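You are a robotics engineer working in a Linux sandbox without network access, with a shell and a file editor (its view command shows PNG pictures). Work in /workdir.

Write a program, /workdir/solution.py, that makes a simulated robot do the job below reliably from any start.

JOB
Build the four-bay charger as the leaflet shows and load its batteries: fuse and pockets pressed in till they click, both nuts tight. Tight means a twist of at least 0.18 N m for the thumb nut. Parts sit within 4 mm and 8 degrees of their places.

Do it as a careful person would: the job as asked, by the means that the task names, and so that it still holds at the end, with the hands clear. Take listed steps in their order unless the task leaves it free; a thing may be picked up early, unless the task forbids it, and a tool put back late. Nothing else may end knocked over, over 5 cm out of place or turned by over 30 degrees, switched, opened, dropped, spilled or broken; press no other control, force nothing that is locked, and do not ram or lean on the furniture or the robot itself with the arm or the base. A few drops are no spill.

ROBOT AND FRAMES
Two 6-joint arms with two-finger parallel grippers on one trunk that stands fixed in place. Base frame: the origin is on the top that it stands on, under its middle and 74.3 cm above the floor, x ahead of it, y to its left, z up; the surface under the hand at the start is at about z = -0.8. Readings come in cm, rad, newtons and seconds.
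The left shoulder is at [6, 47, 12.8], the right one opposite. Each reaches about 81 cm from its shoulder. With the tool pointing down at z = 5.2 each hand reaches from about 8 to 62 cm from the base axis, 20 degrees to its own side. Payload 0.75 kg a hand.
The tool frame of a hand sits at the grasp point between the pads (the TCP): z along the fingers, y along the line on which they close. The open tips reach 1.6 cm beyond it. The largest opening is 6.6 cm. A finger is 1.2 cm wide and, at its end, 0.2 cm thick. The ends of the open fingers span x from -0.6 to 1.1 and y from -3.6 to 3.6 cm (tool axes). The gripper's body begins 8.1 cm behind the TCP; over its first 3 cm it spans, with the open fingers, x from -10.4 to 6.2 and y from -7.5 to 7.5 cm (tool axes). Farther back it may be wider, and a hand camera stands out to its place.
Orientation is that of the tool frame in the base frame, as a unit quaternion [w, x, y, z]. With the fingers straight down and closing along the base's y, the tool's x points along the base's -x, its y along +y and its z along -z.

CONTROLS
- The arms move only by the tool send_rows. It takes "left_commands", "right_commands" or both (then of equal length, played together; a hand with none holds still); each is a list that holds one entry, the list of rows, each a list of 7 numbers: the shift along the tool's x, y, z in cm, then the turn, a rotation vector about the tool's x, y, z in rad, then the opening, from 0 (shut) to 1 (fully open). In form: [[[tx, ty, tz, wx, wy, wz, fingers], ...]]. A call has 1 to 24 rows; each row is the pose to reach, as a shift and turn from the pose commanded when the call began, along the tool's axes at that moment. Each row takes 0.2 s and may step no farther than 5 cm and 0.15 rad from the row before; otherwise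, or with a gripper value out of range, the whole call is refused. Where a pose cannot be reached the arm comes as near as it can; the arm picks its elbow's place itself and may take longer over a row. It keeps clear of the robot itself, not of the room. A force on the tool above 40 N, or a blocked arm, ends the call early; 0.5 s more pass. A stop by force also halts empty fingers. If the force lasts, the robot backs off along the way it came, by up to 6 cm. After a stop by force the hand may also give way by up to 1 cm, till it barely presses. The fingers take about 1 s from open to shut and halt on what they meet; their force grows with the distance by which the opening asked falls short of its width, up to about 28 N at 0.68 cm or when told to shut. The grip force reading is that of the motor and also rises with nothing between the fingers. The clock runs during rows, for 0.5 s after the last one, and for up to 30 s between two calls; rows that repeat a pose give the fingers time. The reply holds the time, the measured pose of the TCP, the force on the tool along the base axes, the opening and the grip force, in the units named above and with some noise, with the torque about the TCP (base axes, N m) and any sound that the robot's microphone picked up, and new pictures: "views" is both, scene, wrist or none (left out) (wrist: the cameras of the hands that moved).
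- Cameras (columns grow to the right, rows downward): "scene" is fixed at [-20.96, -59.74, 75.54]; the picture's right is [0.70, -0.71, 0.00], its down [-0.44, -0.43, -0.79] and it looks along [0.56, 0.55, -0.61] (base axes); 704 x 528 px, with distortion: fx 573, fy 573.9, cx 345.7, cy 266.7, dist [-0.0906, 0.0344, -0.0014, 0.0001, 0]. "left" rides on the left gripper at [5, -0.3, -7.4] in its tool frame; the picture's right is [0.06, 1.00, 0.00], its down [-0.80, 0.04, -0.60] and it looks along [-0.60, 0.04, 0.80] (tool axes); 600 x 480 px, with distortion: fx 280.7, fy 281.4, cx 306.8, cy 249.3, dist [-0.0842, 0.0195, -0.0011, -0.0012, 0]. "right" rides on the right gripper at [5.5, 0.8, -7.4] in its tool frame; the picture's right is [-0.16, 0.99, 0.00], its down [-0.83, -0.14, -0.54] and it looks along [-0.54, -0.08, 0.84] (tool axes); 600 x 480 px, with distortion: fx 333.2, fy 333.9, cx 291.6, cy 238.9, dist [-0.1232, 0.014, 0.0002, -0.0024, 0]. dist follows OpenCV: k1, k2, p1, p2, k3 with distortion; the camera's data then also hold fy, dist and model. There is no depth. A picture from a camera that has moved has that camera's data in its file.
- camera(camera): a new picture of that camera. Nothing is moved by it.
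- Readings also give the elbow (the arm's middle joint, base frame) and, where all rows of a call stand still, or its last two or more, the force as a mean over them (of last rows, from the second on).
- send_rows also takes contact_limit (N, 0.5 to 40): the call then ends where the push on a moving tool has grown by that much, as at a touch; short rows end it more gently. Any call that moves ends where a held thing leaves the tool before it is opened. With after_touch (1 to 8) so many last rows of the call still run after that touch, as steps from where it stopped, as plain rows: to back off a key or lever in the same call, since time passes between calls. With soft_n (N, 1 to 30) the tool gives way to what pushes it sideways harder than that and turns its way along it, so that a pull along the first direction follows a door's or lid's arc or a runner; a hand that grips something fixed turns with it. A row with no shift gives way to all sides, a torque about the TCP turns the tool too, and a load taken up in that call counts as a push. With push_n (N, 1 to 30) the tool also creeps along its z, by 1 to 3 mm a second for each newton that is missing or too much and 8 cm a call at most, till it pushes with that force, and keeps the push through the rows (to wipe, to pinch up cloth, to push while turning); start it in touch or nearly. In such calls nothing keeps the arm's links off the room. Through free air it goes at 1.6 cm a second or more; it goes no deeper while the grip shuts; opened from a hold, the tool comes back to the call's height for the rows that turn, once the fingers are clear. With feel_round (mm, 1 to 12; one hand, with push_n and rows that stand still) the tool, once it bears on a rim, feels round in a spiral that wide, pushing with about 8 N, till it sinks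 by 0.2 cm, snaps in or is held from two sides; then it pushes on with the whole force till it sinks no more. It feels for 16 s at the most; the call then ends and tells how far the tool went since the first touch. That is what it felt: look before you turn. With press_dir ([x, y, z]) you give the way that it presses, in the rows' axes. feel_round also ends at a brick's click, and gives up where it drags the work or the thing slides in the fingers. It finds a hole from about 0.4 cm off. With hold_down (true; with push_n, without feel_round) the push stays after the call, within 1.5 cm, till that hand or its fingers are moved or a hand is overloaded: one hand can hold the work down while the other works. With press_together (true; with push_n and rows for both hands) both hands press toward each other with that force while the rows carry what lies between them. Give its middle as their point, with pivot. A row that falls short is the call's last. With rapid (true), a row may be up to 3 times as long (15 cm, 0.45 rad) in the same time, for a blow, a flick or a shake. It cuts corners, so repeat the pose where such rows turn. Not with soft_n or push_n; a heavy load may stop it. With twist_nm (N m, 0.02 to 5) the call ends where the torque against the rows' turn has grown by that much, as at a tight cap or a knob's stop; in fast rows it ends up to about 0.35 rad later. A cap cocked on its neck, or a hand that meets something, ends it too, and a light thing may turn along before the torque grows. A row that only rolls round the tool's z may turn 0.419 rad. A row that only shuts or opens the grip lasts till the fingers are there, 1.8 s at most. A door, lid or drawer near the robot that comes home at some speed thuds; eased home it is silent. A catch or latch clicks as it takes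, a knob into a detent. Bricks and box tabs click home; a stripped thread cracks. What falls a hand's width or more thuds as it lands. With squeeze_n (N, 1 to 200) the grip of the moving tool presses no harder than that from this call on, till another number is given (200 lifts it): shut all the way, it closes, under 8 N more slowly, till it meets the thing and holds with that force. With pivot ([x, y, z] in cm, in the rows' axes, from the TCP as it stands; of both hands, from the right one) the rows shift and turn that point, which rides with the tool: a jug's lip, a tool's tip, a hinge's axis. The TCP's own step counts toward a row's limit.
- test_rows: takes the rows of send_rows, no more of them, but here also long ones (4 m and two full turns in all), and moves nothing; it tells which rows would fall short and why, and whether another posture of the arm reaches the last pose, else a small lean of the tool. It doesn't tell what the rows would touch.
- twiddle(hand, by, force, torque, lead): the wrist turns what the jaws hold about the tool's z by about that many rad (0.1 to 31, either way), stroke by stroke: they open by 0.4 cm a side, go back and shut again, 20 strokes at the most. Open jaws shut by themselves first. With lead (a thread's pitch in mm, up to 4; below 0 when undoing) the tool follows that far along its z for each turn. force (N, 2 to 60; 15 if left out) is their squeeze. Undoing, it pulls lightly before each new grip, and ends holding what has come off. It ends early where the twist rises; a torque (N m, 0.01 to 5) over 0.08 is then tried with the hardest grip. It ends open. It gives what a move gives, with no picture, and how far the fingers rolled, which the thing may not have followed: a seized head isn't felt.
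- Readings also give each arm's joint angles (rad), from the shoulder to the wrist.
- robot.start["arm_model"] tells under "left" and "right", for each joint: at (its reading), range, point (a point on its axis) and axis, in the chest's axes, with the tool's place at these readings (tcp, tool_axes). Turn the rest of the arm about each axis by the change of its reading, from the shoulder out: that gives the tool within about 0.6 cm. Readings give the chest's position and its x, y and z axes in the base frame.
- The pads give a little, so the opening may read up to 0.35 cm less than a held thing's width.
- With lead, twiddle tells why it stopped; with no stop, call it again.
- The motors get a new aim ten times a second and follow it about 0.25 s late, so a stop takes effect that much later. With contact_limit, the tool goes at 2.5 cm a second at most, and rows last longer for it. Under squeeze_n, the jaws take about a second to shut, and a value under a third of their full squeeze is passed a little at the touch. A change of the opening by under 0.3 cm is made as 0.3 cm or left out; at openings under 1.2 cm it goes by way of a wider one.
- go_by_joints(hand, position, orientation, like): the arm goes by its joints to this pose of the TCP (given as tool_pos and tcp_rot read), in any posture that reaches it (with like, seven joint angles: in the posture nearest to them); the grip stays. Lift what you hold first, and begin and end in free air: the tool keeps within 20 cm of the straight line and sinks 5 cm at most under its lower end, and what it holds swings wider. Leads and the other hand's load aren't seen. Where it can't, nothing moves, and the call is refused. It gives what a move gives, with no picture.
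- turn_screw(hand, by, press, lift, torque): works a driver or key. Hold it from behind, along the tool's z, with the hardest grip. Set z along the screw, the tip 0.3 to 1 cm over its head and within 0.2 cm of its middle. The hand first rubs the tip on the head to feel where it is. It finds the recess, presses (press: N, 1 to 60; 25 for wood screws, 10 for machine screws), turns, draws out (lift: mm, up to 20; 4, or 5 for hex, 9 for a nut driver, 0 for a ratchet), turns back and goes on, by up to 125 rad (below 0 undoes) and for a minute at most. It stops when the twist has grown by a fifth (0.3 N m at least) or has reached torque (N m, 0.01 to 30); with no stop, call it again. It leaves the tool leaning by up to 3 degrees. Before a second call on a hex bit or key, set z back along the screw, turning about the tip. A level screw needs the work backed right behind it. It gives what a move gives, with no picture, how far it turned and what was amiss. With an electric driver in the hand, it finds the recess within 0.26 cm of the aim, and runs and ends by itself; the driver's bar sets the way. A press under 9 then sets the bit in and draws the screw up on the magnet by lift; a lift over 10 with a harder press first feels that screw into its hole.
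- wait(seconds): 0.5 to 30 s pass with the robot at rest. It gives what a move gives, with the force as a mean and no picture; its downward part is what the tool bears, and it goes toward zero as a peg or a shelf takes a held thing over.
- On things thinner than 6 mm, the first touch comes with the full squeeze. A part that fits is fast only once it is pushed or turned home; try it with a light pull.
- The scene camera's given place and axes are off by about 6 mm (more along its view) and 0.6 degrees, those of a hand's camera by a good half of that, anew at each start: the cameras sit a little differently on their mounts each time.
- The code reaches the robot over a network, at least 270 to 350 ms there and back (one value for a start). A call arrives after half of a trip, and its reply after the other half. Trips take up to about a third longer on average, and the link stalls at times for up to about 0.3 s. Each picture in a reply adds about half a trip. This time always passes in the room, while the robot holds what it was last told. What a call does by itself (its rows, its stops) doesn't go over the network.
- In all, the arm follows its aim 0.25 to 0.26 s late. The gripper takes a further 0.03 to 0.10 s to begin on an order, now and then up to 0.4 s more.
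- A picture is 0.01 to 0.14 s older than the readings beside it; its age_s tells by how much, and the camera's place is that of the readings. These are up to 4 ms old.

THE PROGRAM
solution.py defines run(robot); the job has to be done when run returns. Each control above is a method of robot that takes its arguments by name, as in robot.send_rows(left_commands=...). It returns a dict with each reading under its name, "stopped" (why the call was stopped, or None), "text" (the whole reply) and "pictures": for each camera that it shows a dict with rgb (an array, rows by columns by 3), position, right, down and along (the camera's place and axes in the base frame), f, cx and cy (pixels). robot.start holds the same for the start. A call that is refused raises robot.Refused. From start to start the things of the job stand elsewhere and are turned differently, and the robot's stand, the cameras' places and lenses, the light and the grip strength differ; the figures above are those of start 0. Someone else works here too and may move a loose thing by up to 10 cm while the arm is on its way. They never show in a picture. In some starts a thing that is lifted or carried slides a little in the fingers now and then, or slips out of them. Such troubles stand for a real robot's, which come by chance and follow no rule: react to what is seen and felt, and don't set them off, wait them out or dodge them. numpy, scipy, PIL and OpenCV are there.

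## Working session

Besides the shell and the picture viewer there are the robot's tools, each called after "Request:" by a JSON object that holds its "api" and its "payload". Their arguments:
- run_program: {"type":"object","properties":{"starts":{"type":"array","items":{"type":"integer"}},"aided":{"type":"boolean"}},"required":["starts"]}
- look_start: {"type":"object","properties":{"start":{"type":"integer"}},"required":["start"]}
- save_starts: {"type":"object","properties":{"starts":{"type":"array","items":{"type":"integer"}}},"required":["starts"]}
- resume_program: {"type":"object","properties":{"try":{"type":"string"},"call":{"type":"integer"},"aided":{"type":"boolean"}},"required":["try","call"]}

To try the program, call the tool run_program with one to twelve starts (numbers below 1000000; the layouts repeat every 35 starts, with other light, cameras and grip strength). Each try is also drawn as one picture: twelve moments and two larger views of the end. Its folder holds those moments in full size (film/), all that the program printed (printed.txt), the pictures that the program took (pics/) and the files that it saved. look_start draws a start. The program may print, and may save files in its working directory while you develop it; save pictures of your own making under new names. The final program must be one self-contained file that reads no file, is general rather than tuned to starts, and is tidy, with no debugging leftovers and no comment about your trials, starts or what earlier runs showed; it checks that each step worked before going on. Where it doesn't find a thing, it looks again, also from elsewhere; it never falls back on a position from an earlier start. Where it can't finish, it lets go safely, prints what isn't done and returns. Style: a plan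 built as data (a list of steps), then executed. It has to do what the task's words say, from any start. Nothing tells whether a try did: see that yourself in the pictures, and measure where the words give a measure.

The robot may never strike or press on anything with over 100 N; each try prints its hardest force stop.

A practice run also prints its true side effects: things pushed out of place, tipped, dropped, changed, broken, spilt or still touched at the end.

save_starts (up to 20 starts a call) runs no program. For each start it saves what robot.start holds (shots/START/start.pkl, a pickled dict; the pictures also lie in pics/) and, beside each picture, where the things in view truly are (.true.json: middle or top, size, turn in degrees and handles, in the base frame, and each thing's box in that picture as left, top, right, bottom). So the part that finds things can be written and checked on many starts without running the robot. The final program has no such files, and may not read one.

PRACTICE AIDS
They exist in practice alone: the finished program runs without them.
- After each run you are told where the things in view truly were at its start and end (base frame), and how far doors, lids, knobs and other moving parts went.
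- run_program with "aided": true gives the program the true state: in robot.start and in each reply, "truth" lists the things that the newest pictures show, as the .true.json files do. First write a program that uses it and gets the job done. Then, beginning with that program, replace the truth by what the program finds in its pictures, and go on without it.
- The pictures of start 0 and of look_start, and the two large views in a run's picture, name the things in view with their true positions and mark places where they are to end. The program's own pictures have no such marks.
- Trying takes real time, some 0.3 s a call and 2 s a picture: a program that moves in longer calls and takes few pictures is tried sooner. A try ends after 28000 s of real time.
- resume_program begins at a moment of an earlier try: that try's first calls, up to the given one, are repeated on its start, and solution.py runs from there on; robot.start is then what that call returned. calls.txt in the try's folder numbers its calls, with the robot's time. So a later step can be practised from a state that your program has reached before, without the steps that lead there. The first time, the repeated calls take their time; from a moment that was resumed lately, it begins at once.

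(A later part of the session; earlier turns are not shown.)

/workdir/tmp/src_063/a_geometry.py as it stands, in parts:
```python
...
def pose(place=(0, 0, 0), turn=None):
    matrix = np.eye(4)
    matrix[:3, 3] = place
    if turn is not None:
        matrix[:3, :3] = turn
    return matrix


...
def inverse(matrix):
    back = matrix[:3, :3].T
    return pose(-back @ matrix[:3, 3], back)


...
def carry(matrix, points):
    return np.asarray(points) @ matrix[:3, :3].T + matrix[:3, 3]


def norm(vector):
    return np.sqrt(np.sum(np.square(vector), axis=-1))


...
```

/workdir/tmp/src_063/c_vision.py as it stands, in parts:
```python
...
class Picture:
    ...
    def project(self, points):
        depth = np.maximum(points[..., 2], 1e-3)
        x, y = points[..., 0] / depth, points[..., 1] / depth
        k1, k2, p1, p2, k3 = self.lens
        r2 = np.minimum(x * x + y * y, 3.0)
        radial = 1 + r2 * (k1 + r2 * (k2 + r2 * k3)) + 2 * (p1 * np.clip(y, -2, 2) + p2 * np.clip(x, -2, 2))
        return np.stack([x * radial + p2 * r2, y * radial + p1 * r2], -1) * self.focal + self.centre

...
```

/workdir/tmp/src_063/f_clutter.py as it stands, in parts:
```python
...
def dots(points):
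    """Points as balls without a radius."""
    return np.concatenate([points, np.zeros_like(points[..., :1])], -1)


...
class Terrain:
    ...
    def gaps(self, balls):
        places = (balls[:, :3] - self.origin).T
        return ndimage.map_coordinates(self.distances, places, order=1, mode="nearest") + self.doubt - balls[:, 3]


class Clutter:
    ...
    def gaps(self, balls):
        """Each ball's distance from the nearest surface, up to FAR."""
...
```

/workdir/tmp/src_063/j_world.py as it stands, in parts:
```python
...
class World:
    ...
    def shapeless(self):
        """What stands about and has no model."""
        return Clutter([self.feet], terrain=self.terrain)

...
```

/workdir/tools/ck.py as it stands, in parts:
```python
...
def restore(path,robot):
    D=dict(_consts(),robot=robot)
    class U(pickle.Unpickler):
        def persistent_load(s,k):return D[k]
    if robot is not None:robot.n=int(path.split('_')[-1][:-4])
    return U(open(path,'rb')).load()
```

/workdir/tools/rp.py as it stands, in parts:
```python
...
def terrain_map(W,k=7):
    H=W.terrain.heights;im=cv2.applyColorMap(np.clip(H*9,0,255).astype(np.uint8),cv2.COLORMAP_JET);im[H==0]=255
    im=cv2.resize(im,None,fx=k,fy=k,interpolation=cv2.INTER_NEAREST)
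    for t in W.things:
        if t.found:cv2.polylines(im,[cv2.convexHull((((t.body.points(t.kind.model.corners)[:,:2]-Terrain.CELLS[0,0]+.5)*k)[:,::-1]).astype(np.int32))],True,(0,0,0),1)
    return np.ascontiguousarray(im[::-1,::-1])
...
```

View /workdir/runs/063_start96/film.png

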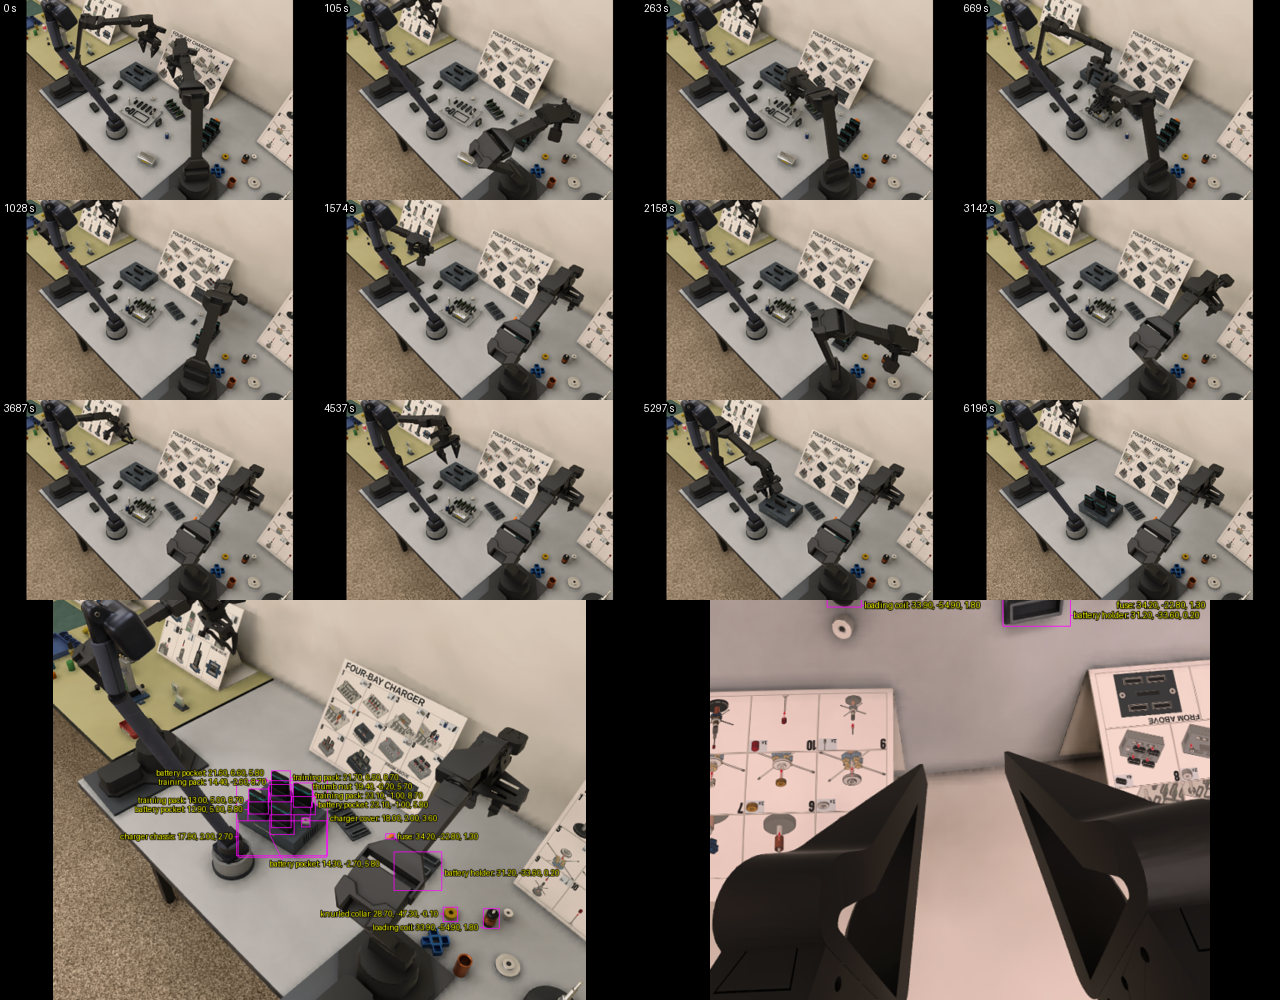

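View /workdir/runs/063_start97/film.png

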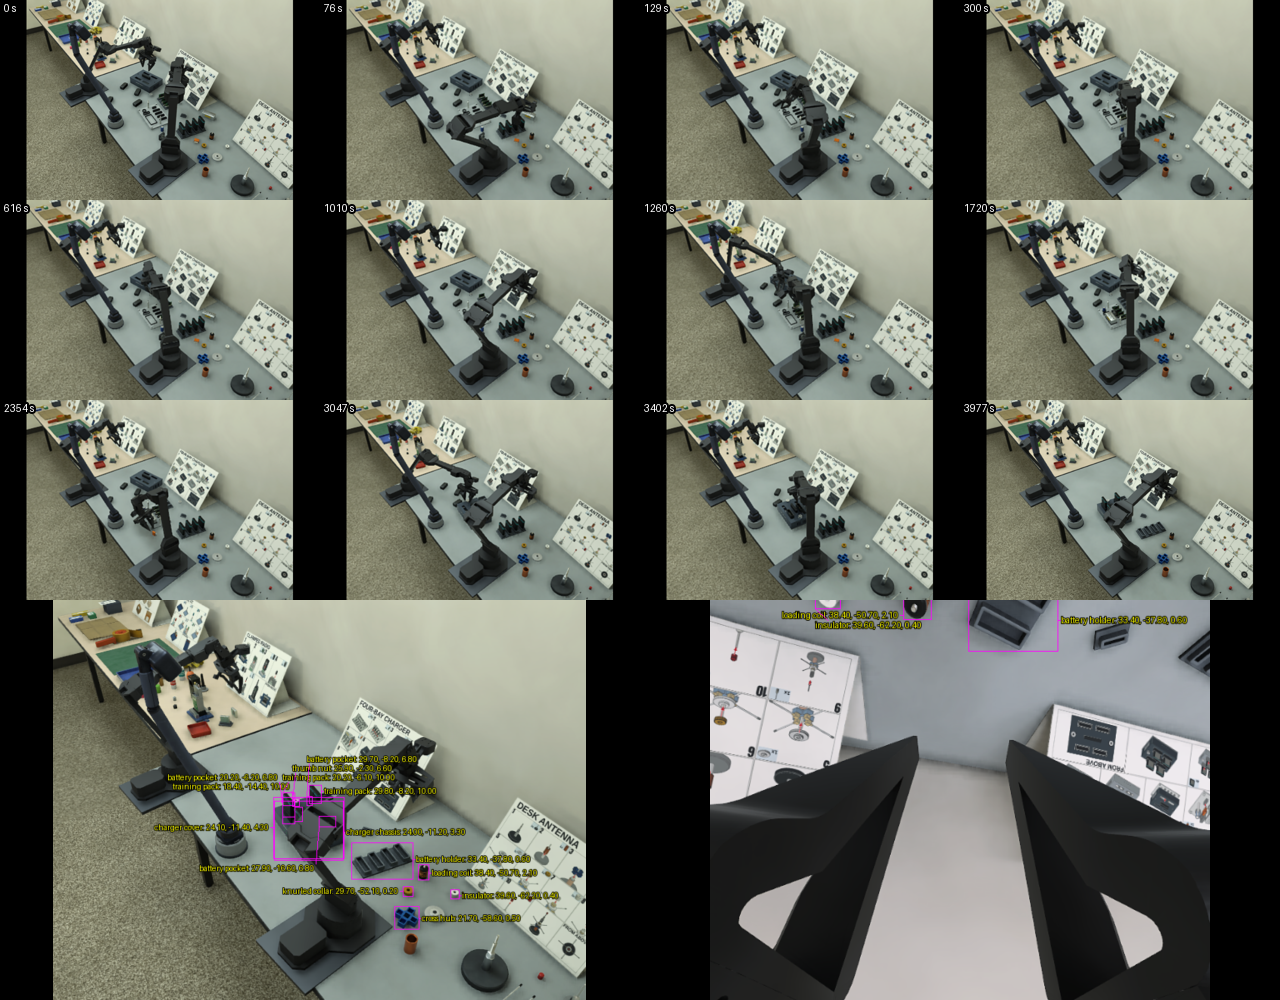

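```bash
cd /workdir; cat src/j_world.py
```

```text
# --------------------------------------------------------------------------
# The things on the bench
# --------------------------------------------------------------------------

FEET_MARGIN = 0.8    # cm that the robot keeps off the tall parts of its own body at the least
ARMS_MARGIN = 2.5    # and between its arms
LEAFLET_LEAN = 30 * DEG
UNMAPPED = [(80, 0, 60, 300, 0, 34), (90, 0, 50, 300, 0, 200), (35, -90, 70, 56, 0, 24)]
RESTING = spread((0.25, 0.25, 0.1), (0.5, 0.5, 3))    # how well a thing that has just been found is known
SHOVED = spread((0.4, 0.4, 0), (0, 0, 2))             # and the work, after it may have been pushed
RACKS = {CARD: (CARD_RACK, 3.6, 0), PACK: (PACK_RACK, 4.6, QUARTER)}    # rack, pitch of its slots, turn in a slot


class Thing:
    def __init__(self, kind, belief):
        self.kind, self.belief = kind, belief
        self.found = self.fast = self.fitted = False
        self.frame = Frame(belief, belief.table, np.eye(4), np.zeros((6, 6)))

    @property
    def pose(self):
        return self.frame.pose

    @property
    def body(self):
        return Body(self.kind.model, self.pose, self.belief.size)

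    @property
    def boxes(self):
        return boxes_at(self.pose, self.kind.middles * self.belief.size, self.kind.halves * self.belief.size)


def nearest_twin(thing, where):
    """Of the poses that look like the given one, the one that is least turned from the thing's."""
    return min(where @ thing.kind.twins, key=lambda twin: norm(between(thing.pose, twin)[3:]))


def foot_boxes(stand, blocks, drums):
    return np.vstack([upright_boxes(stand, blocks)]
                     + [upright_boxes(stand @ turned(k * 45 * DEG * Z), drums) for k in range(4)])


class World:
    KIT = {CHASSIS: 1, COVER: 1, PACK: 4, PACK_RACK: 1, CARD: 4, CARD_RACK: 1, SUPPLY: 1, POCKET: 4, FAN: 1,
           CAPACITOR: 1, FUSE: 1, NUT: 2, HOLDER: 1, STUD: 2}

    def __init__(self, rig):
        self.rig, self.belief = rig, rig.belief
        self.things = [Thing(kind, self.belief) for kind, count in self.KIT.items() for _ in range(count)]
        self.chassis, self.cover = self.things[:2]
        self.terrain, self.glances = None, 0
        stands = [pose(arm.chain.shoulder * (1, 1, 0)) for arm in rig.arms]
        self.feet = np.vstack([foot_boxes(np.eye(4), TRUNK, TRUNK_DRUMS)]
                              + [foot_boxes(stand, ARM_FOOT, ARM_DRUMS) for stand in stands])
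        self.footprints = Clutter([self.feet] + [upright_boxes(stand, SPACER) for stand in stands])

    @property
    def floor(self):
        return self.belief.table.pose[2, 3]

    @property
    def work(self):
        """What shows of the charger."""
        return self.cover if self.cover.fitted else self.chassis

    @property
    def shapeless(self):
        """What stands about and has no model."""
        return Clutter([self.feet], terrain=self.terrain)

    def bodies(self, *but):
        return [thing.body for thing in self.things if thing.found and thing not in but]

    def clutter(self, arm=None, but=None, reserved=(), margin=ARMS_MARGIN):
        """What is in the way; with an arm given, the other arm too.  Before the bench is mapped, all that is low."""
        others = [other.balls(other.joints.true) for other in self.rig.arms if arm and other is not arm]
        boxes = [grown(self.feet, FEET_MARGIN * (self.feet[:, 5:6] > 1.5))]
        boxes += [ball_boxes(balls + (0, 0, 0, margin)) for balls in (*others, *reserved)]
        if not self.terrain:
            return Clutter(boxes + [upright_boxes(np.eye(4), UNMAPPED)], 10.0)
        boxes += [thing.boxes for thing in self.things if thing.found and thing is not but]
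        return Clutter(boxes, self.floor, self.terrain)

    def map_terrain(self, views):
        """Maps what is neither a known thing nor the robot, as high as the table is not seen past it; further views
        wear the map down.  What reaches to the back is a leaning leaflet or the wall; what seems tall close to the
        robot is where the cameras could not look."""
        cells = Terrain.CELLS
        looks, clears = self.glances = self.glances + carve(views, self.bodies(), cells, self.floor)
        heights = np.cumprod(clears <= 0.2 * looks, -1).sum(-1) - 1.5
        solid = ndimage.median_filter(heights, 3) > 3
        behind = np.cumsum(np.cumprod(solid[::-1], 0)[::-1], 0) * (np.abs(cells[..., 1]) < 58)
        leaflet = ndimage.maximum_filter(behind, (7, 1)) > 0
        heights = np.where(leaflet, np.minimum(heights, behind / math.tan(LEAFLET_LEAN)), heights)
        ground = np.concatenate([cells, np.full_like(cells, (self.floor + 0.5, 0))], -1)
        known = Clutter([thing.boxes for thing in self.things if thing.found]).gaps(ground)
        heights[(known < np.where(behind > 0, 1.0, 1.8)) | (heights < 1)] = 0
        heights[(self.footprints.gaps(ground) < 2.5) | ((cells[..., 0] < 18) & (heights > 12))] = 0
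        heights[(cells[..., 0] < 34) & (np.abs(cells[..., 1]) < 58) & (heights > 12)] = 12
        patches, _ = ndimage.label(heights > 0)
        heights[np.bincount(patches.ravel())[patches] < 4] = 0
        wall = -1 - behind[-1, np.abs(cells[0, :, 1]) < 58].min()
        heights[wall:] = heights[(np.abs(cells[..., 1]) > 66) & (heights > 28)] = Terrain.TOP
        self.terrain = Terrain(np.minimum(heights, self.terrain.heights) if self.terrain else heights, self.floor)

    def sight(self, view, thing, least, fewest):
        """Fits a thing to a view; the filter learns from the fit if it is good.  Returns the fit or None."""
        belief, arm = self.belief, view.arm
        relative, jacobian = belief.relation(arm.camera, thing.frame)
        jacobian = np.vstack([jacobian, np.eye(1, Belief.ROOM)])
        guess, radius = Body(thing.kind.model, relative, belief.size), thing.kind.model.radius
        others = [body.seen_from(arm.camera.pose) for body in self.bodies(thing) + view.other_fingers]
        others = view.fingers + nearby(guess, others)
        slack = np.diag([0.012] * 3 + [0.012 / radius] * 3 + [0.025 / radius]) ** 2
        result = fit(view.picture, guess, 2 * jacobian @ belief.covariance @ jacobian.T + slack, others, rivals=4)
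        if result.match < least or result.points < fewest:
            return None
        belief.learn(jacobian, *result.told(guess, slack))
        return result

    def calibrate(self, views, least):
        """Learns the errors of the arms and the place of the work from those of the views that show it."""
        stands = [(arm.joints.read, arm.joints.load) for arm in self.rig.arms]
        corners = self.chassis.body.points(CHASSIS.middles)
        shares = [np.mean(view.window.margins(carry(inverse(view.pose), corners)) > 0) for view in views]
        waiting, used = [views[k] for k in np.argsort(shares)[::-1] if shares[k] > 0.4], []
        for view in waiting * 2:
            view.arm.stand(view.angles, view.load)
            if view not in used and self.sight(view, self.work, least, 150):
                used.append(view)
        for arm, stand in zip(self.rig.arms, stands):
            arm.stand(*stand)
        return used

    def spot_chassis(self, views):
        """Finds the chassis before the arms are calibrated, in one view at a time."""
        middle = np.array([[28.0, y, 0.0] for y in (-10, 0, 10, 20)])
        for view in sorted(views, key=lambda one: -one.window.margins(carry(inverse(one.pose), middle)).sum()):
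            for score, where in USUAL_RESTS[CHASSIS].candidates([view], BENCH, self.floor, self.belief.size, 1):
                guess = Body(CHASSIS.model, where, self.belief.size).seen_from(view.pose)
                if score > 0.45 and fit(view.picture, guess, np.pad(spread(1.2, 3), (0, 1)), view.fingers).match > 0.6:
                    self.chassis.frame.put(self.belief.table, where, spread((2, 2, 0), (0, 0, 4)))
                    self.chassis.found = self.chassis.fitted = True
                    return
        raise Trouble("the chassis is not to be seen")

    def place_studs(self):
        """Takes the studs to be in the middle of the cover's holes, till they are seen."""
        height = COVER_TOP + PLATE * (self.work is self.chassis)
        for stud, place in zip(self.present(STUD) or self.missing(STUD), STUDS):
            where = self.work.pose @ pose(np.append(place, height) * self.belief.size)
            stud.frame.put(self.work.frame, where, spread((0.09, 0.09, 0.03), 0))
            stud.found = stud.fitted = True

    def lose(self, thing):
        """The thing is not where it was thought to be; that place is kept as a hint."""
        thing.frame.attach(self.belief.table)
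        thing.found = False

    def fallen(self, thing, views, spots):
        """Where a thing that may lie in any way could be, with its middle near one of the spots."""
        kind, size, bodies = thing.kind, self.belief.size, self.bodies(thing)
        traces = [Traces(view, bodies + view.other_fingers, self.shapeless) for view in views]
        poses = hunt(kind, size, traces, spots, self.floor, 14)
        free = [where for where in poses[2:] if thing.found or not self.taken(kind, where, sure=True)]
        return [scrutinise(kind, where, size, witnesses(Body(kind.model, where, size), views, bodies, 6), self.floor)
                for where in poses[:2] + free[:3]]

    def study(self, thing, views, guesses):
        """Finds out how a thing sits, which may be raised or tilted."""
        witnessed = witnesses(thing.body, views, self.bodies(thing), 5)
        finds = [examine(thing.kind, where, self.belief.size, witnessed[::order], level)
                 for where in guesses for order, level in ((1, True), (1, False), (-1, False))]
        if views and all(find.score < SURE for find in finds):
            finds += self.fallen(thing, views, thing.body.points(thing.kind.shell))
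        best = max(finds, key=lambda find: find.score)
        if best.score > DOUBTFUL:
            thing.frame.put(thing.frame.parent, nearest_twin(thing, best.pose), spread(0.1, 1.5))
        return best.score > DOUBTFUL

    def follow_work(self, views, corners):
        """Finds the chassis, or the cover on it, after it has been moved; what is fitted goes along."""
        top, size = self.work, self.belief.size
        loose = [thing.body for thing in self.things if thing.found and not thing.fitted]
        for _, where in USUAL_RESTS[top.kind].candidates(views, corners, top.pose[2, 3], size, 3):
            find = examine(top.kind, where, size, witnesses(Body(top.kind.model, where, size), views, loose, 5))
            if find.score > DOUBTFUL:
                moved = nearest_twin(top, find.pose) @ inverse(top.pose)
                slid = nudge(between(self.chassis.pose, moved @ self.chassis.pose) * (1, 1, 0, 0, 0, 1))
                self.chassis.frame.put(self.belief.table, self.chassis.pose @ slid, SHOVED)
                return

    def perches(self, kind, corners):
        """Points within the corners at which the middle of a thing could be that rests on something."""
        grid = np.stack(np.meshgrid(*(np.arange(low, high, 0.6) for low, high in np.transpose(corners)),
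                                    self.floor + np.arange(0.4, 17, 0.6)), -1).reshape(-1, 3)
        known = Clutter([thing.boxes for thing in self.things if thing.found], self.floor)
        grid = grid[known.gaps(dots(grid) + (0, 0, 0, kind.model.radius)) < 0.3]
        return grid[self.shapeless.gaps(dots(grid)) > 0.3]

    def missing(self, kind):
        return [thing for thing in self.things if thing.kind is kind and not thing.found]

    def raised(self, kind, where):
        """How far above the bench the lowest point of a thing at that pose is."""
        return carry(where, kind.model.corners * self.belief.size)[:, 2].min() - self.floor

    def perched(self, kind, where):
        return self.raised(kind, where) > 0.8

    def buried(self, where):
        """Whether a place lies under a leaflet or beyond what has been mapped."""
        return self.shapeless.gaps(dots(where[:3, 3] * (1, 1, 0) + (self.floor + 14) * Z)) < -0.5

    def taken(self, kind, where, sure=False):
        """Whether a thing at that pose would stand in something else; one that is surely seen may be in the work."""
        hosts = {thing.kind for thing in self.things if sure and thing.fitted} - {kind} | set(RACKS.get(kind, ())[:1])
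        if not self.perched(kind, where):
            hosts.discard(COVER)
        boxes = [grown(self.feet, -0.45 * sure)]
        boxes += [thing.boxes for thing in self.things if thing.found and thing.kind not in hosts]
        core = carry(where, (0.6 * kind.shell + 0.4 * kind.model.middle) * self.belief.size)
        return Clutter(boxes).gaps(dots(core)).min() < 0

    def rack_places(self, kind, slots):
        """The poses of a thing that stands in its rack, so many pitches from the middle."""
        rack_kind, pitch, turn = RACKS.get(kind, (None, 0, 0))
        return [rack.pose @ pose(np.array([slot * pitch, 0, RACK_FLOOR]) * self.belief.size, rot(turn * Z))
                for rack in self.present(rack_kind) for slot in slots]

    def in_slot(self, thing):
        return any(norm((place - thing.pose)[:3, 3]) < 0.7 for place in self.rack_places(thing.kind, SLOTS))

    def guesses(self, kind, views, corners, seats):
        """Poses worth trying: the seats, in and between the slots of the rack, then what looks right from above."""
        yield from (where for where in seats if not self.taken(kind, where, sure=True))
        yield from (where for where in self.rack_places(kind, (*SLOTS, -1, 0, 1)) if not self.taken(kind, where))
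        candidates = USUAL_RESTS[kind].candidates(views, corners, self.floor, self.belief.size, 200)
        yield from (where for _, where in candidates if not (self.taken(kind, where) or self.buried(where)))

    def present(self, kind):
        return [thing for thing in self.things if thing.kind is kind and thing.found]

    def loose(self, kind):
        return [thing for thing in self.present(kind) if not thing.fitted]

    def usual_finds(self, kind, views, corners, seats=()):
        """Where the missing things of a kind could be, if they lie in their usual way."""
        size, rest, wanted, finds = self.belief.size, USUAL_RESTS[kind], len(self.missing(kind)), []
        for where in self.guesses(kind, views, corners, seats):
            sure = [Body(kind.model, find.pose, size) for find in finds if find.score > SURE]
            if len(sure) >= wanted or len(finds) >= wanted + 16:
                break
            body = Body(kind.model, where, size)
            if any(norm(body.middle - other.middle) < 1.5 for other in sure):
                continue
            witnessed = witnesses(body, views, self.bodies(), 5)
            find = examine(kind, where, size, witnessed)
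            if find.score > DOUBTFUL / 2 and rest.yaws[-1] > math.pi:
                other = examine(kind, swung(Body(kind.model, find.pose, size), math.pi * Z), size, witnessed)
                find = max(find, other, key=lambda one: one.score)
            finds.append(find)
        return finds

    def credit(self, find):
        """A find's score; less if it is perched among other things, whose own edges may mimic it."""
        if self.taken(find.kind, find.pose, find.score > SURE) or self.raised(find.kind, find.pose) < -1.2:
            return 0.0
        return 0.66 * find.score if self.perched(find.kind, find.pose) else find.score

    def accept(self, finds, least=DOUBTFUL):
        """Takes the best of the finds for the missing things.  A fan, which looks the same on each of its edges,
        is taken to have turned no more than it must have."""
        for find in sorted(finds, key=lambda one: -one.score - self.credit(one)):
            if find.score > least and self.credit(find):
                body = Body(find.kind.model, find.pose, self.belief.size)
                alike = [swung(body, k * QUARTER * find.pose[:3, 0]) for k in range(4 if find.kind is FAN else 1)]
                for thing in self.missing(find.kind)[:1]:
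                    where = min(alike, key=lambda one: norm(between(thing.pose, nearest_twin(thing, one))[3:]))
                    thing.frame.put(self.belief.table, where, RESTING)
                    thing.found = True
                    self.terrain = self.terrain and self.terrain.without(thing.boxes)

    def take_stock(self, views):
        """Finds what is missing and lies in its usual way, the large things first."""
        for kinds in ([COVER, CARD_RACK, PACK_RACK], [PACK, CARD], [HOLDER, SUPPLY, FAN, CAPACITOR, FUSE, POCKET, NUT]):
            self.accept([find for kind in filter(self.missing, kinds) for find in self.usual_finds(kind, views, BENCH)])

    def read_marks(self, thing, views):
        """Settles which way round a thing is; returns whether that is as it was thought."""
        witnessed, size, same = witnesses(thing.body, views, self.bodies(thing), 16), self.belief.size, True
        for evidence, axis, height in MARKS.get(thing.kind, ()):
            swap = pose(height * size * Z, rot(math.pi * axis)) @ pose(-height * size * Z)
            if evidence(Body(thing.kind.model, thing.pose @ swap, size), witnessed) > evidence(thing.body, witnessed):
                thing.frame.relabel(swap)
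                same = False
        return same
```

```bash
cd /workdir; cat src/i_hunt.py; cat src/f_clutter.py; cat tools/rp.py tools/t_hunt.py tools/shots.py tools/calls.py; ls -la runs/063_start96/ | grep -v ' o_' | tail -30
```

```text
# --------------------------------------------------------------------------
# Finding a thing that has fallen and may lie in any way
# --------------------------------------------------------------------------

class Sketches:
    """A few points on the outline and on the faces of a kind of thing, for each side from which it may be seen."""

    def __init__(self, kind, size, picture, sides=200, points=28):
        heights = np.linspace(-1, 1, 2 * sides + 1)[1::2]
        spiral = spins(2, 2.39996 * np.arange(sides)) @ X
        self.sides = spiral * np.sqrt(1 - heights ** 2)[:, None] + heights[:, None] * Z
        found = []
        for axes in frames_along(-self.sides, np.zeros(sides)):
            body = Body(kind.model, pose(25 * Z, axes.T) @ pose(-kind.model.middle * size), size)
            outline, surface = Outline(picture, body, [], 60), Surface(picture, body, [])
            edge, face = (np.linspace(0, len(part.point) - 1, points).astype(int) for part in (outline, surface))
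            found.append(((np.vstack([outline.point[edge], surface.point[face]]) - 25 * Z) @ axes.T,
                          outline.course[edge] @ axes.T, surface.wanted[face], surface.area))
        self.points, self.courses, self.tones, self.areas = (np.array(column, np.float32) for column in zip(*found))
        self.areas /= self.areas.mean()


class Traces:
    """A view at a third of its size: its tones and edges, and how far the known things account for them."""

    def __init__(self, view, bodies, shapeless):
        picture = self.picture = view.picture
        self.pose, pixels = view.pose, np.stack(np.meshgrid(*(np.arange(1.0, side, 3) for side in picture.extent)), -1)
        rays, shape = picture.rays(pixels).reshape(-1, 3), pixels.shape[:2]
        far, colours, _, _ = cast(view.fingers + [body.seen_from(self.pose) for body in bodies], rays, picture.up)
        passed = carry(self.pose, rays * np.minimum(np.arange(8, 70, 2)[:, None], far)[..., None])
        vague = ((shapeless.gaps(dots(passed)) < 1) & (passed[..., 2] > -1)).any(0).reshape(shape)
        self.far, self.tones = ndimage.minimum_filter(far.reshape(shape), 2), picture.tones(pixels, 1.0)
        self.explained = np.maximum(likeness(tones(colours / TABLE).reshape(*shape, 3), self.tones, 0.3), 0.8 * vague)
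        across, down = (contrast(picture.colours(pixels - way), picture.colours(pixels + way)) for way in 2 * np.eye(2))
        edges = ((across + 1j * down) ** 2).sum(2) / (norm(across) ** 2 + norm(down) ** 2 + 0.1 ** 2)
        edges[vague | (ndimage.morphological_gradient(colours[:, 1].reshape(shape), 3) > 15)] *= 0.3
        self.unrest = np.abs(edges)
        self.edges = {blur: (1 + blur) * ndimage.gaussian_filter(edges, blur) for blur in (0.5, 1.0, 2.0)}

    def cells(self, seen, margin):
        """Where points in the camera's frame fall, and whether they are in view."""
        pixels = self.picture.project(seen)
        cells = tuple(np.moveaxis(np.clip(pixels, 0, self.picture.extent - 3) // 3, -1, 0)[::-1].astype(int))
        return cells, self.picture.holds(pixels) & (norm(seen) < np.minimum(self.far[cells] - margin, 2 * seen[..., 2]))

    def remoteness(self, spot):
        seen = carry(inverse(self.pose), spot)
        return norm(seen) if self.cells(seen, 0)[1] else np.inf

    def odds(self, wanted, cells):
        """How much better the wanted tones than the known things account for the picture."""
        return np.log((likeness(wanted, self.tones[cells], 0.3) + 0.2) / (self.explained[cells] + 0.3))

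    def hints(self, points, palette):
        """How much it looks as if something of one of those tones were at the points."""
        odds = np.max([self.odds(tone, np.s_[:]) for tone in palette], 0)
        cells, shown = self.cells(carry(inverse(self.pose), points), 0.2)
        return shown * np.tanh(2 * ndimage.gaussian_filter(odds + 1.5 * self.unrest, 2.5))[cells]

    def support(self, sketches, middles, turns, blur):
        """How well the view agrees with each of many poses, given as middles and rotation matrices."""
        middles, turns = carry(inverse(self.pose), middles), np.swapaxes(turns, 1, 2) @ self.pose[:3, :3]
        side = np.argmin((turns @ middles[..., None])[..., 0] @ sketches.sides.T, 1)
        rims, faces = np.split(middles[:, None] + sketches.points[side] @ turns, 2, axis=1)
        courses = sketches.courses[side] @ turns
        along = unit((courses - rims * courses[..., 2:] / rims[..., 2:])[..., :2]) @ (1, 1j)
        (rim, rim_shown), (face, face_shown) = self.cells(rims, 0.4), self.cells(faces, 0.1)
        return (np.mean(rim_shown * -(self.edges[blur][rim] * along.conj() ** 2).real, 1)
                + np.mean(face_shown * self.odds(sketches.tones[side], face), 1) * sketches.areas[side])


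def hunt(kind, size, traces, spots, floor, count):
    """The likeliest poses of a thing: a swarm of poses closes in on each of the most promising spots."""
    sketches, radius = Sketches(kind, size, traces[0].picture), kind.model.radius * size
    random = np.random.default_rng(0)
    palette = tones(np.unique(kind.model.colours, axis=0) / TABLE)
    hints, found = sum(trace.hints(spots, palette) for trace in traces), []
    for spot in distinct(spots, hints, np.eye(3) / max(0.8 * radius, 2), count):
        near = sorted(traces, key=lambda trace: trace.remoteness(spot))[:7]
        middles = spot + 0.3 * radius * random.normal(size=(2500, 3))
        turns = Rotation.random(len(middles), random).as_matrix()
        for blur, scatter in ((2.0, 0.2), (2.0, 0.15), (2.0, 0.1), (1.0, 0.07), (1.0, 0.05), (0.5, 0.03), (0.5, 0)):
            lowest = middles[:, 2] + (turns[:, 2] @ (kind.model.corners - kind.model.middle).T).min(1) * size
            scores = np.mean([trace.support(sketches, middles, turns, blur) for trace in near], 0)
            scores -= 0.5 * np.maximum(floor - 0.2 - lowest, 0)
            parents = np.argsort(-scores)[np.append(np.arange(20), random.integers(20, size=400))]
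            steps = scatter * random.normal(size=(len(parents), 6)) * (np.arange(len(parents)) >= 20)[:, None]
            middles = middles[parents] + 0.6 * radius * steps[:, :3]
            turns = turns[parents] @ Rotation.from_rotvec(steps[:, 3:]).as_matrix()
            turns[-60:] = turns[-60:] @ Rotation.create_group("O").as_matrix()[random.integers(24, size=60)]
        found.append((scores.max(), pose(middles[0], turns[0]) @ pose(-kind.model.middle * size)))
    return [where for _, where in sorted(found, key=lambda entry: -entry[0])]


def levelled(kind, body, floor):
    """The nearest pose in which a thing lies flat; on the floor, if it is near it."""
    ups = np.array([(turned(turn) @ twin)[2, :3] for turn in FACES_DOWN for twin in kind.twins]) @ body.pose[:3, :3].T
    up = ups[ups[:, 2].argmax()]
    where = swung(body, unit(np.cross(up, Z)) * angle(up, Z))
    gap = carry(where, kind.model.corners * body.size)[:, 2].min() - floor
    return shifted(where, -gap * Z * (gap < 0.6))


def scrutinise(kind, where, size, witnessed, floor):
    """The best fit of a thing near a pose, either way round; lying flat is taken as the likelier."""
    first = examine(kind, where, size, witnessed, False)
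    body, finds = Body(kind.model, first.pose, size), [first]
    for axis in (0 * X, X, Y, Z)[:2 if len(kind.twins) > 1 else 4] if first.score > DOUBTFUL / 3 else ():
        free = examine(kind, swung(body, math.pi * body.pose[:3, :3] @ axis), size, witnessed, False)
        flat = examine(kind, levelled(kind, Body(kind.model, free.pose, size), floor), size, witnessed)
        finds += [free, Find(kind, flat.pose, 1.1 * flat.score)]
    return max(finds, key=lambda find: find.score)
# --------------------------------------------------------------------------
# Keeping clear of things
# --------------------------------------------------------------------------

def boxes_at(where, middles, halves, rounding=0.0):
    """Rows of (middle, half sides, rounding, axes) for boxes given in the frame `where`."""
    count = len(middles)
    return np.hstack([carry(where, middles), np.broadcast_to(halves, (count, 3)),
                      np.broadcast_to(rounding, count)[:, None], np.tile(where[:3, :3].ravel(), (count, 1))])


def upright_boxes(where, bulk):
    x, y, length, width, bottom, top = np.array(bulk, float).reshape(-1, 6).T
    return boxes_at(where, np.stack([x, y, (bottom + top) / 2], 1), np.stack([length, width, top - bottom], 1) / 2)


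def grown(boxes, margin):
    return boxes + margin * np.eye(16)[6]


def dots(points):
    """Points as balls without a radius."""
    return np.concatenate([points, np.zeros_like(points[..., :1])], -1)


def ball_boxes(balls):
    return boxes_at(np.eye(4), balls[:, :3], 0.0, balls[:, 3])


def placed_balls(where, balls):
    """Balls given in a frame, for one pose of that frame or for many."""
    middles = balls[:, :3] @ np.swapaxes(where[..., :3, :3], -1, -2) + where[..., None, :3, 3]
    return np.concatenate([middles, np.broadcast_to(balls[:, 3:], (*middles.shape[:-1], 1))], -1)


def ball_gaps(first, second):
    """The least distance between two sets of balls."""
    one, other = first[..., :3], second[..., :3]
    squares = ((one ** 2).sum(-1)[..., :, None] + (other ** 2).sum(-1)[..., None, :]
               - 2 * one @ np.swapaxes(other, -1, -2))
    return (np.sqrt(np.abs(squares)) - first[..., :, None, 3] - second[..., None, :, 3]).min((-1, -2))


class Terrain:
    """Things of unknown shape, as heights over a grid of 1 cm."""

    CELLS = np.stack(np.meshgrid(np.arange(-6.0, 73), np.arange(-80.0, 76), indexing="ij"), -1)
    TOP = 45       # what is this high counts as a wall
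    doubt = 0.0    # cm by which it is taken to have been mapped too large

    def __init__(self, heights, floor):
        self.origin, self.heights = np.append(self.CELLS[0, 0], floor + 0.5), heights
        free = np.arange(self.TOP) >= heights[..., None]
        self.distances = np.where(free, ndimage.distance_transform_edt(free),
                                  1 - ndimage.distance_transform_edt(~free)).astype(np.float32)

    def without(self, boxes):
        """The terrain less what a thing that is now known takes up."""
        ground = np.concatenate([self.CELLS, np.full_like(self.CELLS, (self.origin[2], 0))], -1)
        return Terrain(self.heights * (Clutter([boxes]).gaps(ground) > 1.8), self.origin[2] - 0.5)

    def gaps(self, balls):
        places = (balls[:, :3] - self.origin).T
        return ndimage.map_coordinates(self.distances, places, order=1, mode="nearest") + self.doubt - balls[:, 3]


class Clutter:
    """Rounded boxes and terrain over a level floor."""

    FAR = 3.0

    def __init__(self, boxes, floor=-99.0, terrain=None):
        self.boxes, self.floor, self.terrain = np.concatenate(boxes).astype(np.float32), floor, terrain
        self.axes = self.boxes[:, 7:].reshape(-1, 3, 3)
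        reach = (np.abs(self.axes) @ self.boxes[:, 3:6, None])[..., 0] + self.boxes[:, 6:7] + self.FAR
        self.lows, self.highs = self.boxes[:, :3] - reach, self.boxes[:, :3] + reach

    def gaps(self, balls):
        """Each ball's distance from the nearest surface, up to FAR."""
        flat = balls.reshape(-1, 4).astype(np.float32)
        gaps = np.minimum(flat[:, 2] - flat[:, 3] - self.floor, self.FAR).astype(np.float32)
        if self.terrain:
            gaps = np.minimum(gaps, self.terrain.gaps(flat))
        for first in range(0, len(flat), 20000):
            points, radii = flat[first:first + 20000, :3], flat[first:first + 20000, 3:]
            near = np.ones((len(points), len(self.boxes)), bool)
            for axis in range(3):
                near &= points[:, axis, None] + radii > self.lows[:, axis]
                near &= points[:, axis, None] - radii < self.highs[:, axis]
            ball, which = np.nonzero(near)
            boxes = self.boxes[which, :7]
            beyond = np.abs(np.einsum("ni,nij->nj", points[ball] - boxes[:, :3], self.axes[which])) - boxes[:, 3:6]
            distance = norm(np.maximum(beyond, 0)) + np.minimum(beyond.max(1), 0)
            np.minimum.at(gaps, first + ball, distance - boxes[:, 6] - radii[ball, 0])
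        return gaps.reshape(balls.shape[:-1])


"""offline replay from a checkpoint: L,k,R=start(run,step); stops with End at call `until`"""
from calls import *
class End(Exception):pass
class Play:
    class Refused(Exception):pass
    def __init__(s,run,until=1e9):s.L=list(numbered(run));s.n=0;s.until=until;s.i=None;s.start=rec.unpack(rec.load('/workdir/runs/%s/rec.pkl'%run)[0][2])
    def __getattr__(s,c):
        def g(**a):
            if s.i is None:s.i=min([i+1 for i,e in enumerate(s.L) if e[0]==s.n] or [0])
            if s.n>=s.until or s.i>=len(s.L):raise End()
            n,m,_,o=s.L[s.i];s.i+=1;assert m==c,(n,m,c);s.n=n
            if isinstance(o,str):raise s.Refused(o)
            s.last=o;return rec.unpack(o)
        return g
def start(run,step,until=1e9):
    R=Play(run,until);L,k=restore(glob.glob('/workdir/runs/%s/ck_%d_*.pkl'%(run,step))[0],R);return L,k,R
def upto(run,step,until):
    L,k,R=start(run,step,until);F=Fitting(L,PLAN[k])
    try:F.run()
    except End:pass
    return F
def wrap(cls,name,fn):
    g=getattr(cls,name)
    def w(s,*a,**k):r=g(s,*a,**k);fn(s,r,*a,**k);return r
    setattr(cls,name,w)
def terrain_map(W,k=7):
    H=W.terrain.heights;im=cv2.applyColorMap(np.clip(H*9,0,255).astype(np.uint8),cv2.COLORMAP_JET);im[H==0]=255
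    im=cv2.resize(im,None,fx=k,fy=k,interpolation=cv2.INTER_NEAREST)
    for t in W.things:
        if t.found:cv2.polylines(im,[cv2.convexHull((((t.body.points(t.kind.model.corners)[:,:2]-Terrain.CELLS[0,0]+.5)*k)[:,::-1]).astype(np.int32))],True,(0,0,0),1)
    return np.ascontiguousarray(im[::-1,::-1])
def why(W,t):
    P=Planner(W,t);print(t.kind.name,t.pose[:3,3],'taking',np.isfinite(P.taking).sum(1),P.taking.min(1))
    tools=t.pose@P.grips.poses
    for k in np.argsort(tools[:,2,2])[:12:2]:
      for a in W.rig.arms:
        q=a.chain.solve(tools[k]);b=np.vstack([placed_balls(tools[k],a.hand_balls(P.grips.widths[k]+.9)),a.limb_balls(q)]);g=W.terrain.gaps(b);g2=Clutter([P.clutter.boxes]).gaps(b)
        if a.chain.room(q)>-.1:print('  ',a.side,'room %.2f terrain %.2f(%d) boxes %.2f(%d) floor %.2f'%(a.chain.room(q),g.min(),g.argmin(),g2.min(),g2.argmin(),(b[:,2]-b[:,3]-W.floor).min()))
Arm.aim_age=0
from rp import *
NAMES={'chassis':'charger chassis','cover':'charger cover','card':'circuit card','fan':'cooling fan','nut':'thumb nut','pack':'training pack','pocket':'battery pocket'}
def tr(T,kind,P,size):
    T=[x for x in T if x['name']==NAMES.get(kind.name,kind.name)]
    if not T:return ''
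    m=carry(P,kind.model.middle*size);x=min(T[::-1],key=lambda x:norm(m-x['centre']));return '' if norm(m-x['centre'])>4 else 'T%s t%d'%((10*(m-x['centre'])).round().astype(int),x.get('tilt',0))
def show(W,V,kind,P,n=4,size=260):
    b=Body(kind.model,P,W.belief.size)
    return [overlay(v.picture,[b.seen_from(v.pose)],o,size=size) for v,o in witnesses(b,V,W.bodies(),n)]
def grid(rows,size=260,path='/workdir/tmp/a.png'):
    im=np.full((size*len(rows),size*max(map(len,rows)),3),255,np.uint8)
    for i,r in enumerate(rows):
        for j,x in enumerate(r):x=x[:size,:size];im[i*size:i*size+len(x),j*size:j*size+x.shape[1]]=x
    cv2.imwrite(path,im)
if __name__=='__main__':
  rows=[]
  for p in sorted(glob.glob('/workdir/tmp/hunt_*%s*.pkl'%(sys.argv[1] if sys.argv[1:] else ''))):
    L,V,corners,kind,T=restore(p,None);W=L.world;s=W.belief.size;t0=time.time()
    H=hunt(kind,s,[Traces(v,W.bodies(),W.shapeless) for v in V],W.perches(kind,corners),W.floor,4);print(p[13:],kind.name,'%.0fs'%(time.time()-t0))
    for sc,P in H:
        e=examine(kind,P,s,witnesses(Body(kind.model,P,s),V,W.bodies(),5),False)
        print('  %.2f'%sc,carry(P,kind.model.middle*s).round(1),P[2,:3],tr(T,kind,P,s),'| %.2f'%e.score,f(between(P,e.pose)),tr(T,kind,e.pose,s))
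    rows.append(show(W,V,kind,H[0][1]))
  grid(rows)
"""python shots.py RUN x y z half call.. : crops about a base point from camera calls"""
from rp import *
run=sys.argv[1];p=np.array(sys.argv[2:5],float);h=float(sys.argv[5]);want=[int(a) for a in sys.argv[6:]];ims=[]
L,_,R=start(run,0)
for n,m,k,o in R.L:
    if isinstance(o,str):continue
    if m!='camera':
        if 'left_joint angles' in o:[a.read(o) for a in L.rig.arms]
        continue
    if n in want or len(want)==2 and want[0]<=n<=want[1]:
        a=L.rig.arms[k['camera']=='right'];im=rec.unpack(o)['pictures'][k['camera']]['rgb'];q=carry(inverse(a.camera.pose),p);c=a.lens.project(q);r=h*300/q[2]
        if q[2]>2 and 0<c[0]<600 and 0<c[1]<480:
            s=150/r;im=cv2.warpAffine(np.ascontiguousarray(im[...,::-1]),np.array([[s,0,150-s*c[0]],[0,s,150-s*c[1]]]),(300,300),flags=cv2.INTER_CUBIC);cv2.putText(im,str(n),(3,14),0,.5,(0,0,255));ims.append(im)
ims=ims[:8];ims+=[ims[0]*0]*(-len(ims)%4*(len(ims)>4));cv2.imwrite('/workdir/tmp/a.png',np.vstack([np.hstack(ims[i:i+4]) for i in range(0,len(ims),4)]))
"""python calls.py RUN from to : readings of recorded calls"""
from x import *
import rec
def numbered(run):
    L=rec.load('/workdir/runs/%s/rec.pkl'%run);n=0
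    for c,a,o in L[1:]:
        n+=not isinstance(o,str);yield n,c,a,o
if __name__=='__main__':
  for n,c,a,o in numbered(sys.argv[1]):
    if int(sys.argv[2])<=n<=int(sys.argv[3]):
        if isinstance(o,str):print(n,c,'REFUSED',o);continue
        s=a.get('hand') or a.get('camera') or ('left' if 'left_commands' in a else 'right');R=a.get(s+'_commands',[[]])[0]
        print(n,c,s,len(R),np.round(R[-1],2) if R else '',{k:v for k,v in a.items() if k in('push_n','feel_round','twist_nm')} or '',*[o.get(s+k,'') for k in('_tool_pos','_ft_force','_grip_width','_grasp_force')],extra(o)[:300] if c!='camera' else '')
-rw-r--r--   1 agent agent  15371310 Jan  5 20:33 ck_hunt_1892.pkl
-rw-r--r--   1 agent agent  15286579 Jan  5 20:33 ck_hunt_1913.pkl
-rw-r--r--   1 agent agent  15455919 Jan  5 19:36 ck_hunt_199.pkl
-rw-r--r--   1 agent agent  15489006 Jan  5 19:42 ck_hunt_399.pkl
-rw-r--r--   1 agent agent  15444268 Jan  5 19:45 ck_hunt_506.pkl
-rw-r--r--   1 agent agent  33934023 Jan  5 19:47 ck_hunt_563.pkl
-rw-r--r--   1 agent agent  15360804 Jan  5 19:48 ck_hunt_578.pkl
-rw-r--r--   1 agent agent  15257053 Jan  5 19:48 ck_hunt_594.pkl
-rw-r--r--   1 agent agent  15444818 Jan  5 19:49 ck_hunt_609.pkl
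-rw-r--r--   1 agent agent  35035554 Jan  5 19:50 ck_hunt_669.pkl
-rw-r--r--   1 agent agent  15359578 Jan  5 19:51 ck_hunt_684.pkl
-rw-r--r--   1 agent agent  15282442 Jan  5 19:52 ck_hunt_702.pkl
-rw-r--r--   1 agent agent  15445228 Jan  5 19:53 ck_hunt_720.pkl
-rw-r--r--   1 agent agent  15430297 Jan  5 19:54 ck_hunt_738.pkl
-rw-r--r--   1 agent agent  35084518 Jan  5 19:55 ck_hunt_795.pkl
-rw-r--r--   1 agent agent  15256232 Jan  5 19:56 ck_hunt_812.pkl
-rw-r--r--   1 agent agent  15405791 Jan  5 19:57 ck_hunt_827.pkl
-rw-r--r--   1 agent agent  15258536 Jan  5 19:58 ck_hunt_847.pkl
-rw-r--r--   1 agent agent  33996007 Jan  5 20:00 ck_hunt_907.pkl
-rw-r--r--   1 agent agent  15365608 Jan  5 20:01 ck_hunt_923.pkl
-rw-r--r--   1 agent agent  15214915 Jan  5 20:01 ck_hunt_941.pkl
-rw-r--r--   1 agent agent  15258514 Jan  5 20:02 ck_hunt_957.pkl
drwxr-xr-x   2 agent agent      4096 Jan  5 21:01 film
-rw-r--r--   1 agent agent   1419015 Jan  1  1970 film.png
-rw-r--r--   1 agent agent     61974 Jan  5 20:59 log.txt
drwxr-xr-x   2 agent agent     69632 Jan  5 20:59 pics
-rw-r--r--   1 agent agent      1605 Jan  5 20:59 printed.txt
-rw-r--r--   1 agent agent 378376711 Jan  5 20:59 rec.pkl
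-rw-r--r--   1 agent agent   1290685 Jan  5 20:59 sights.pkl
-rw-r--r--   1 agent agent       144 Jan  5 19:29 solution.py
```

```bash
cd /workdir/tools; cat ck.py x.py | head -80; cat > /tmp/t.py <<'E'
from t_hunt import *
W,t,V,spots,T=restore('/workdir/runs/063_start96/ck_hunt_506.pkl',None)
s=W.belief.size
print(s,W.floor,[ (x['name'],x['centre'],x.get('tilt'),x.get('yaw')) for x in T if 'fuse' in x['name']][-4:])
print([(h.pose[:3,3],h.found) for h in W.things if h.kind is HOLDER])
p=np.array([34.2,-22.8,1.3-0.5]);print('nearest spot',norm(spots-p).min(), W.shapeless.gaps(dots(p)))
ims=[]
for v in V:
    q=carry(inverse(v.pose),p);c=v.picture.project(q);r=4*300/q[2];k=130/r
    im=v.picture.rgb if hasattr(v.picture,'rgb') else None
    print(q.round(1),c.round(), [a for a in vars(v.picture)])
cv2.imwrite('/workdir/tmp/a.png',terrain_map(W))
E
OMP_NUM_THREADS=1 python3 - < /tmp/t.py
```

```text
"""dev only: checkpoints of the program's state"""
from dev import *
import dev,io
from rec import Rec
def _consts():
    G=vars(dev);D={k:v for k,v in G.items() if isinstance(v,Kind)}
    D.update({'step%d'%i:s for i,s in enumerate(G.get('PLAN',[]))});return D
def save(obj,robot,tag):
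    ids={id(v):k for k,v in _consts().items()};ids[id(robot)]='robot'
    class P(pickle.Pickler):
        def persistent_id(s,o):return ids.get(id(o))
    with open(f'ck_{tag}_{robot.n}.pkl','wb') as f:P(f).dump(obj)
def restore(path,robot):
    D=dict(_consts(),robot=robot)
    class U(pickle.Unpickler):
        def persistent_load(s,k):return D[k]
    if robot is not None:robot.n=int(path.split('_')[-1][:-4])
    return U(open(path,'rb')).load()
"""dev only: experiment helpers"""
from ck import *
class Ex:
    def __init__(s,robot,path):
        s.robot=Rec(robot);s.L=restore('/workdir/runs/'+path,s.robot);s.W=s.L.world;s.rig=s.L.rig;s.B=s.rig.belief;s.ims=[]
    def see(s,a,*ts,keep=True):
        v=a.look();o='  see'
        for t in ts:
            r0=t.frame.local.value;r=s.W.sight(v,t,.4)
            o+=' %s %s %s'%(t.kind.name,r and (round(r.match,2),r.points,round(r.strain,1)),f(between(r0,t.frame.local.value)))
        print(o)
        if keep:s.ims.append(overlay(v.picture,[t.body.seen_from(a.camera.pose) for t in ts],v.fingers,1,False))
    def gl(s,a,T,pace=1.,quiet=False,**k):
        o=a.glide(T,pace,**k)
        if not quiet:print('  glide',f(between(T,a.tool.pose)),a.force,o['stopped'] or '',extra(o))
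    def pick(s,t,m,up=3):
        a=m.arm;a.opening=min(m.width+2,6.6);s.L.go(a,a.angles_for(t.pose@m.grip@pose(-5*Z)));s.see(a,t)
        s.gl(a,t.pose@m.grip@pose(-2.5*Z),quiet=1);s.gl(a,t.pose@m.grip,.5)
        o=a.set_opening(0);print('shut',a.width,round(m.width,2),extra(o))
        t.frame.attach(a.tool);a.held=t;t.frame.loosen(spread(.15,3),a.tool.pose@pose(PINCH))
        s.gl(a,shifted(a.tool.pose,up*Z),.5,quiet=1);s.see(a,t)
    def done(s):mont(s.ims,'/workdir/tmp/a.png',4,.7)
def f(d):return np.r_[d[:3]*10,d[3:]/DEG].round(1)
def extra(o):return ' / '.join(l for l in o['text'].split('\n') if not l.startswith(('left_','right_','chest','time','left joints','right joints','stops so far')))
0.9451725135801786 -1.0665259609409024 [('fuse', [34.2, -22.8, 1.3], 2, 97.0), ('fuse', [34.2, -22.8, 1.3], 2, 97.0), ('fuse', [34.2, -22.8, 1.3], 2, 97.0), ('fuse', [34.2, -22.8, 1.3], 2, 97.0)]
[(array([ 33.45, -22.68,  -0.79]), True)]
nearest spot 0.34132743714744357 3.0
[-5.3  0.4 25.4] [226. 231.] ['raw', 'focal', 'centre', 'lens', 'extent', 'read_pose', 'up', 'white']
[ 6.4 -3.6 27. ] [366. 183.] ['raw', 'focal', 'centre', 'lens', 'extent', 'read_pose', 'up', 'white']
[ 9.2  5.7 26.6] [399. 293.] ['raw', 'focal', 'centre', 'lens', 'extent', 'read_pose', 'up', 'white']
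[-2.6 -3.2 25.8] [259. 186.] ['raw', 'focal', 'centre', 'lens', 'extent', 'read_pose', 'up', 'white']
[ 8.2 -1.3 23.9] [400. 209.] ['raw', 'focal', 'centre', 'lens', 'extent', 'read_pose', 'up', 'white']
[ 0.4 -4.1 25.9] [296. 176.] ['raw', 'focal', 'centre', 'lens', 'extent', 'read_pose', 'up', 'white']
[ 0.9 -0.2 27. ] [302. 223.] ['raw', 'focal', 'centre', 'lens', 'extent', 'read_pose', 'up', 'white']
```

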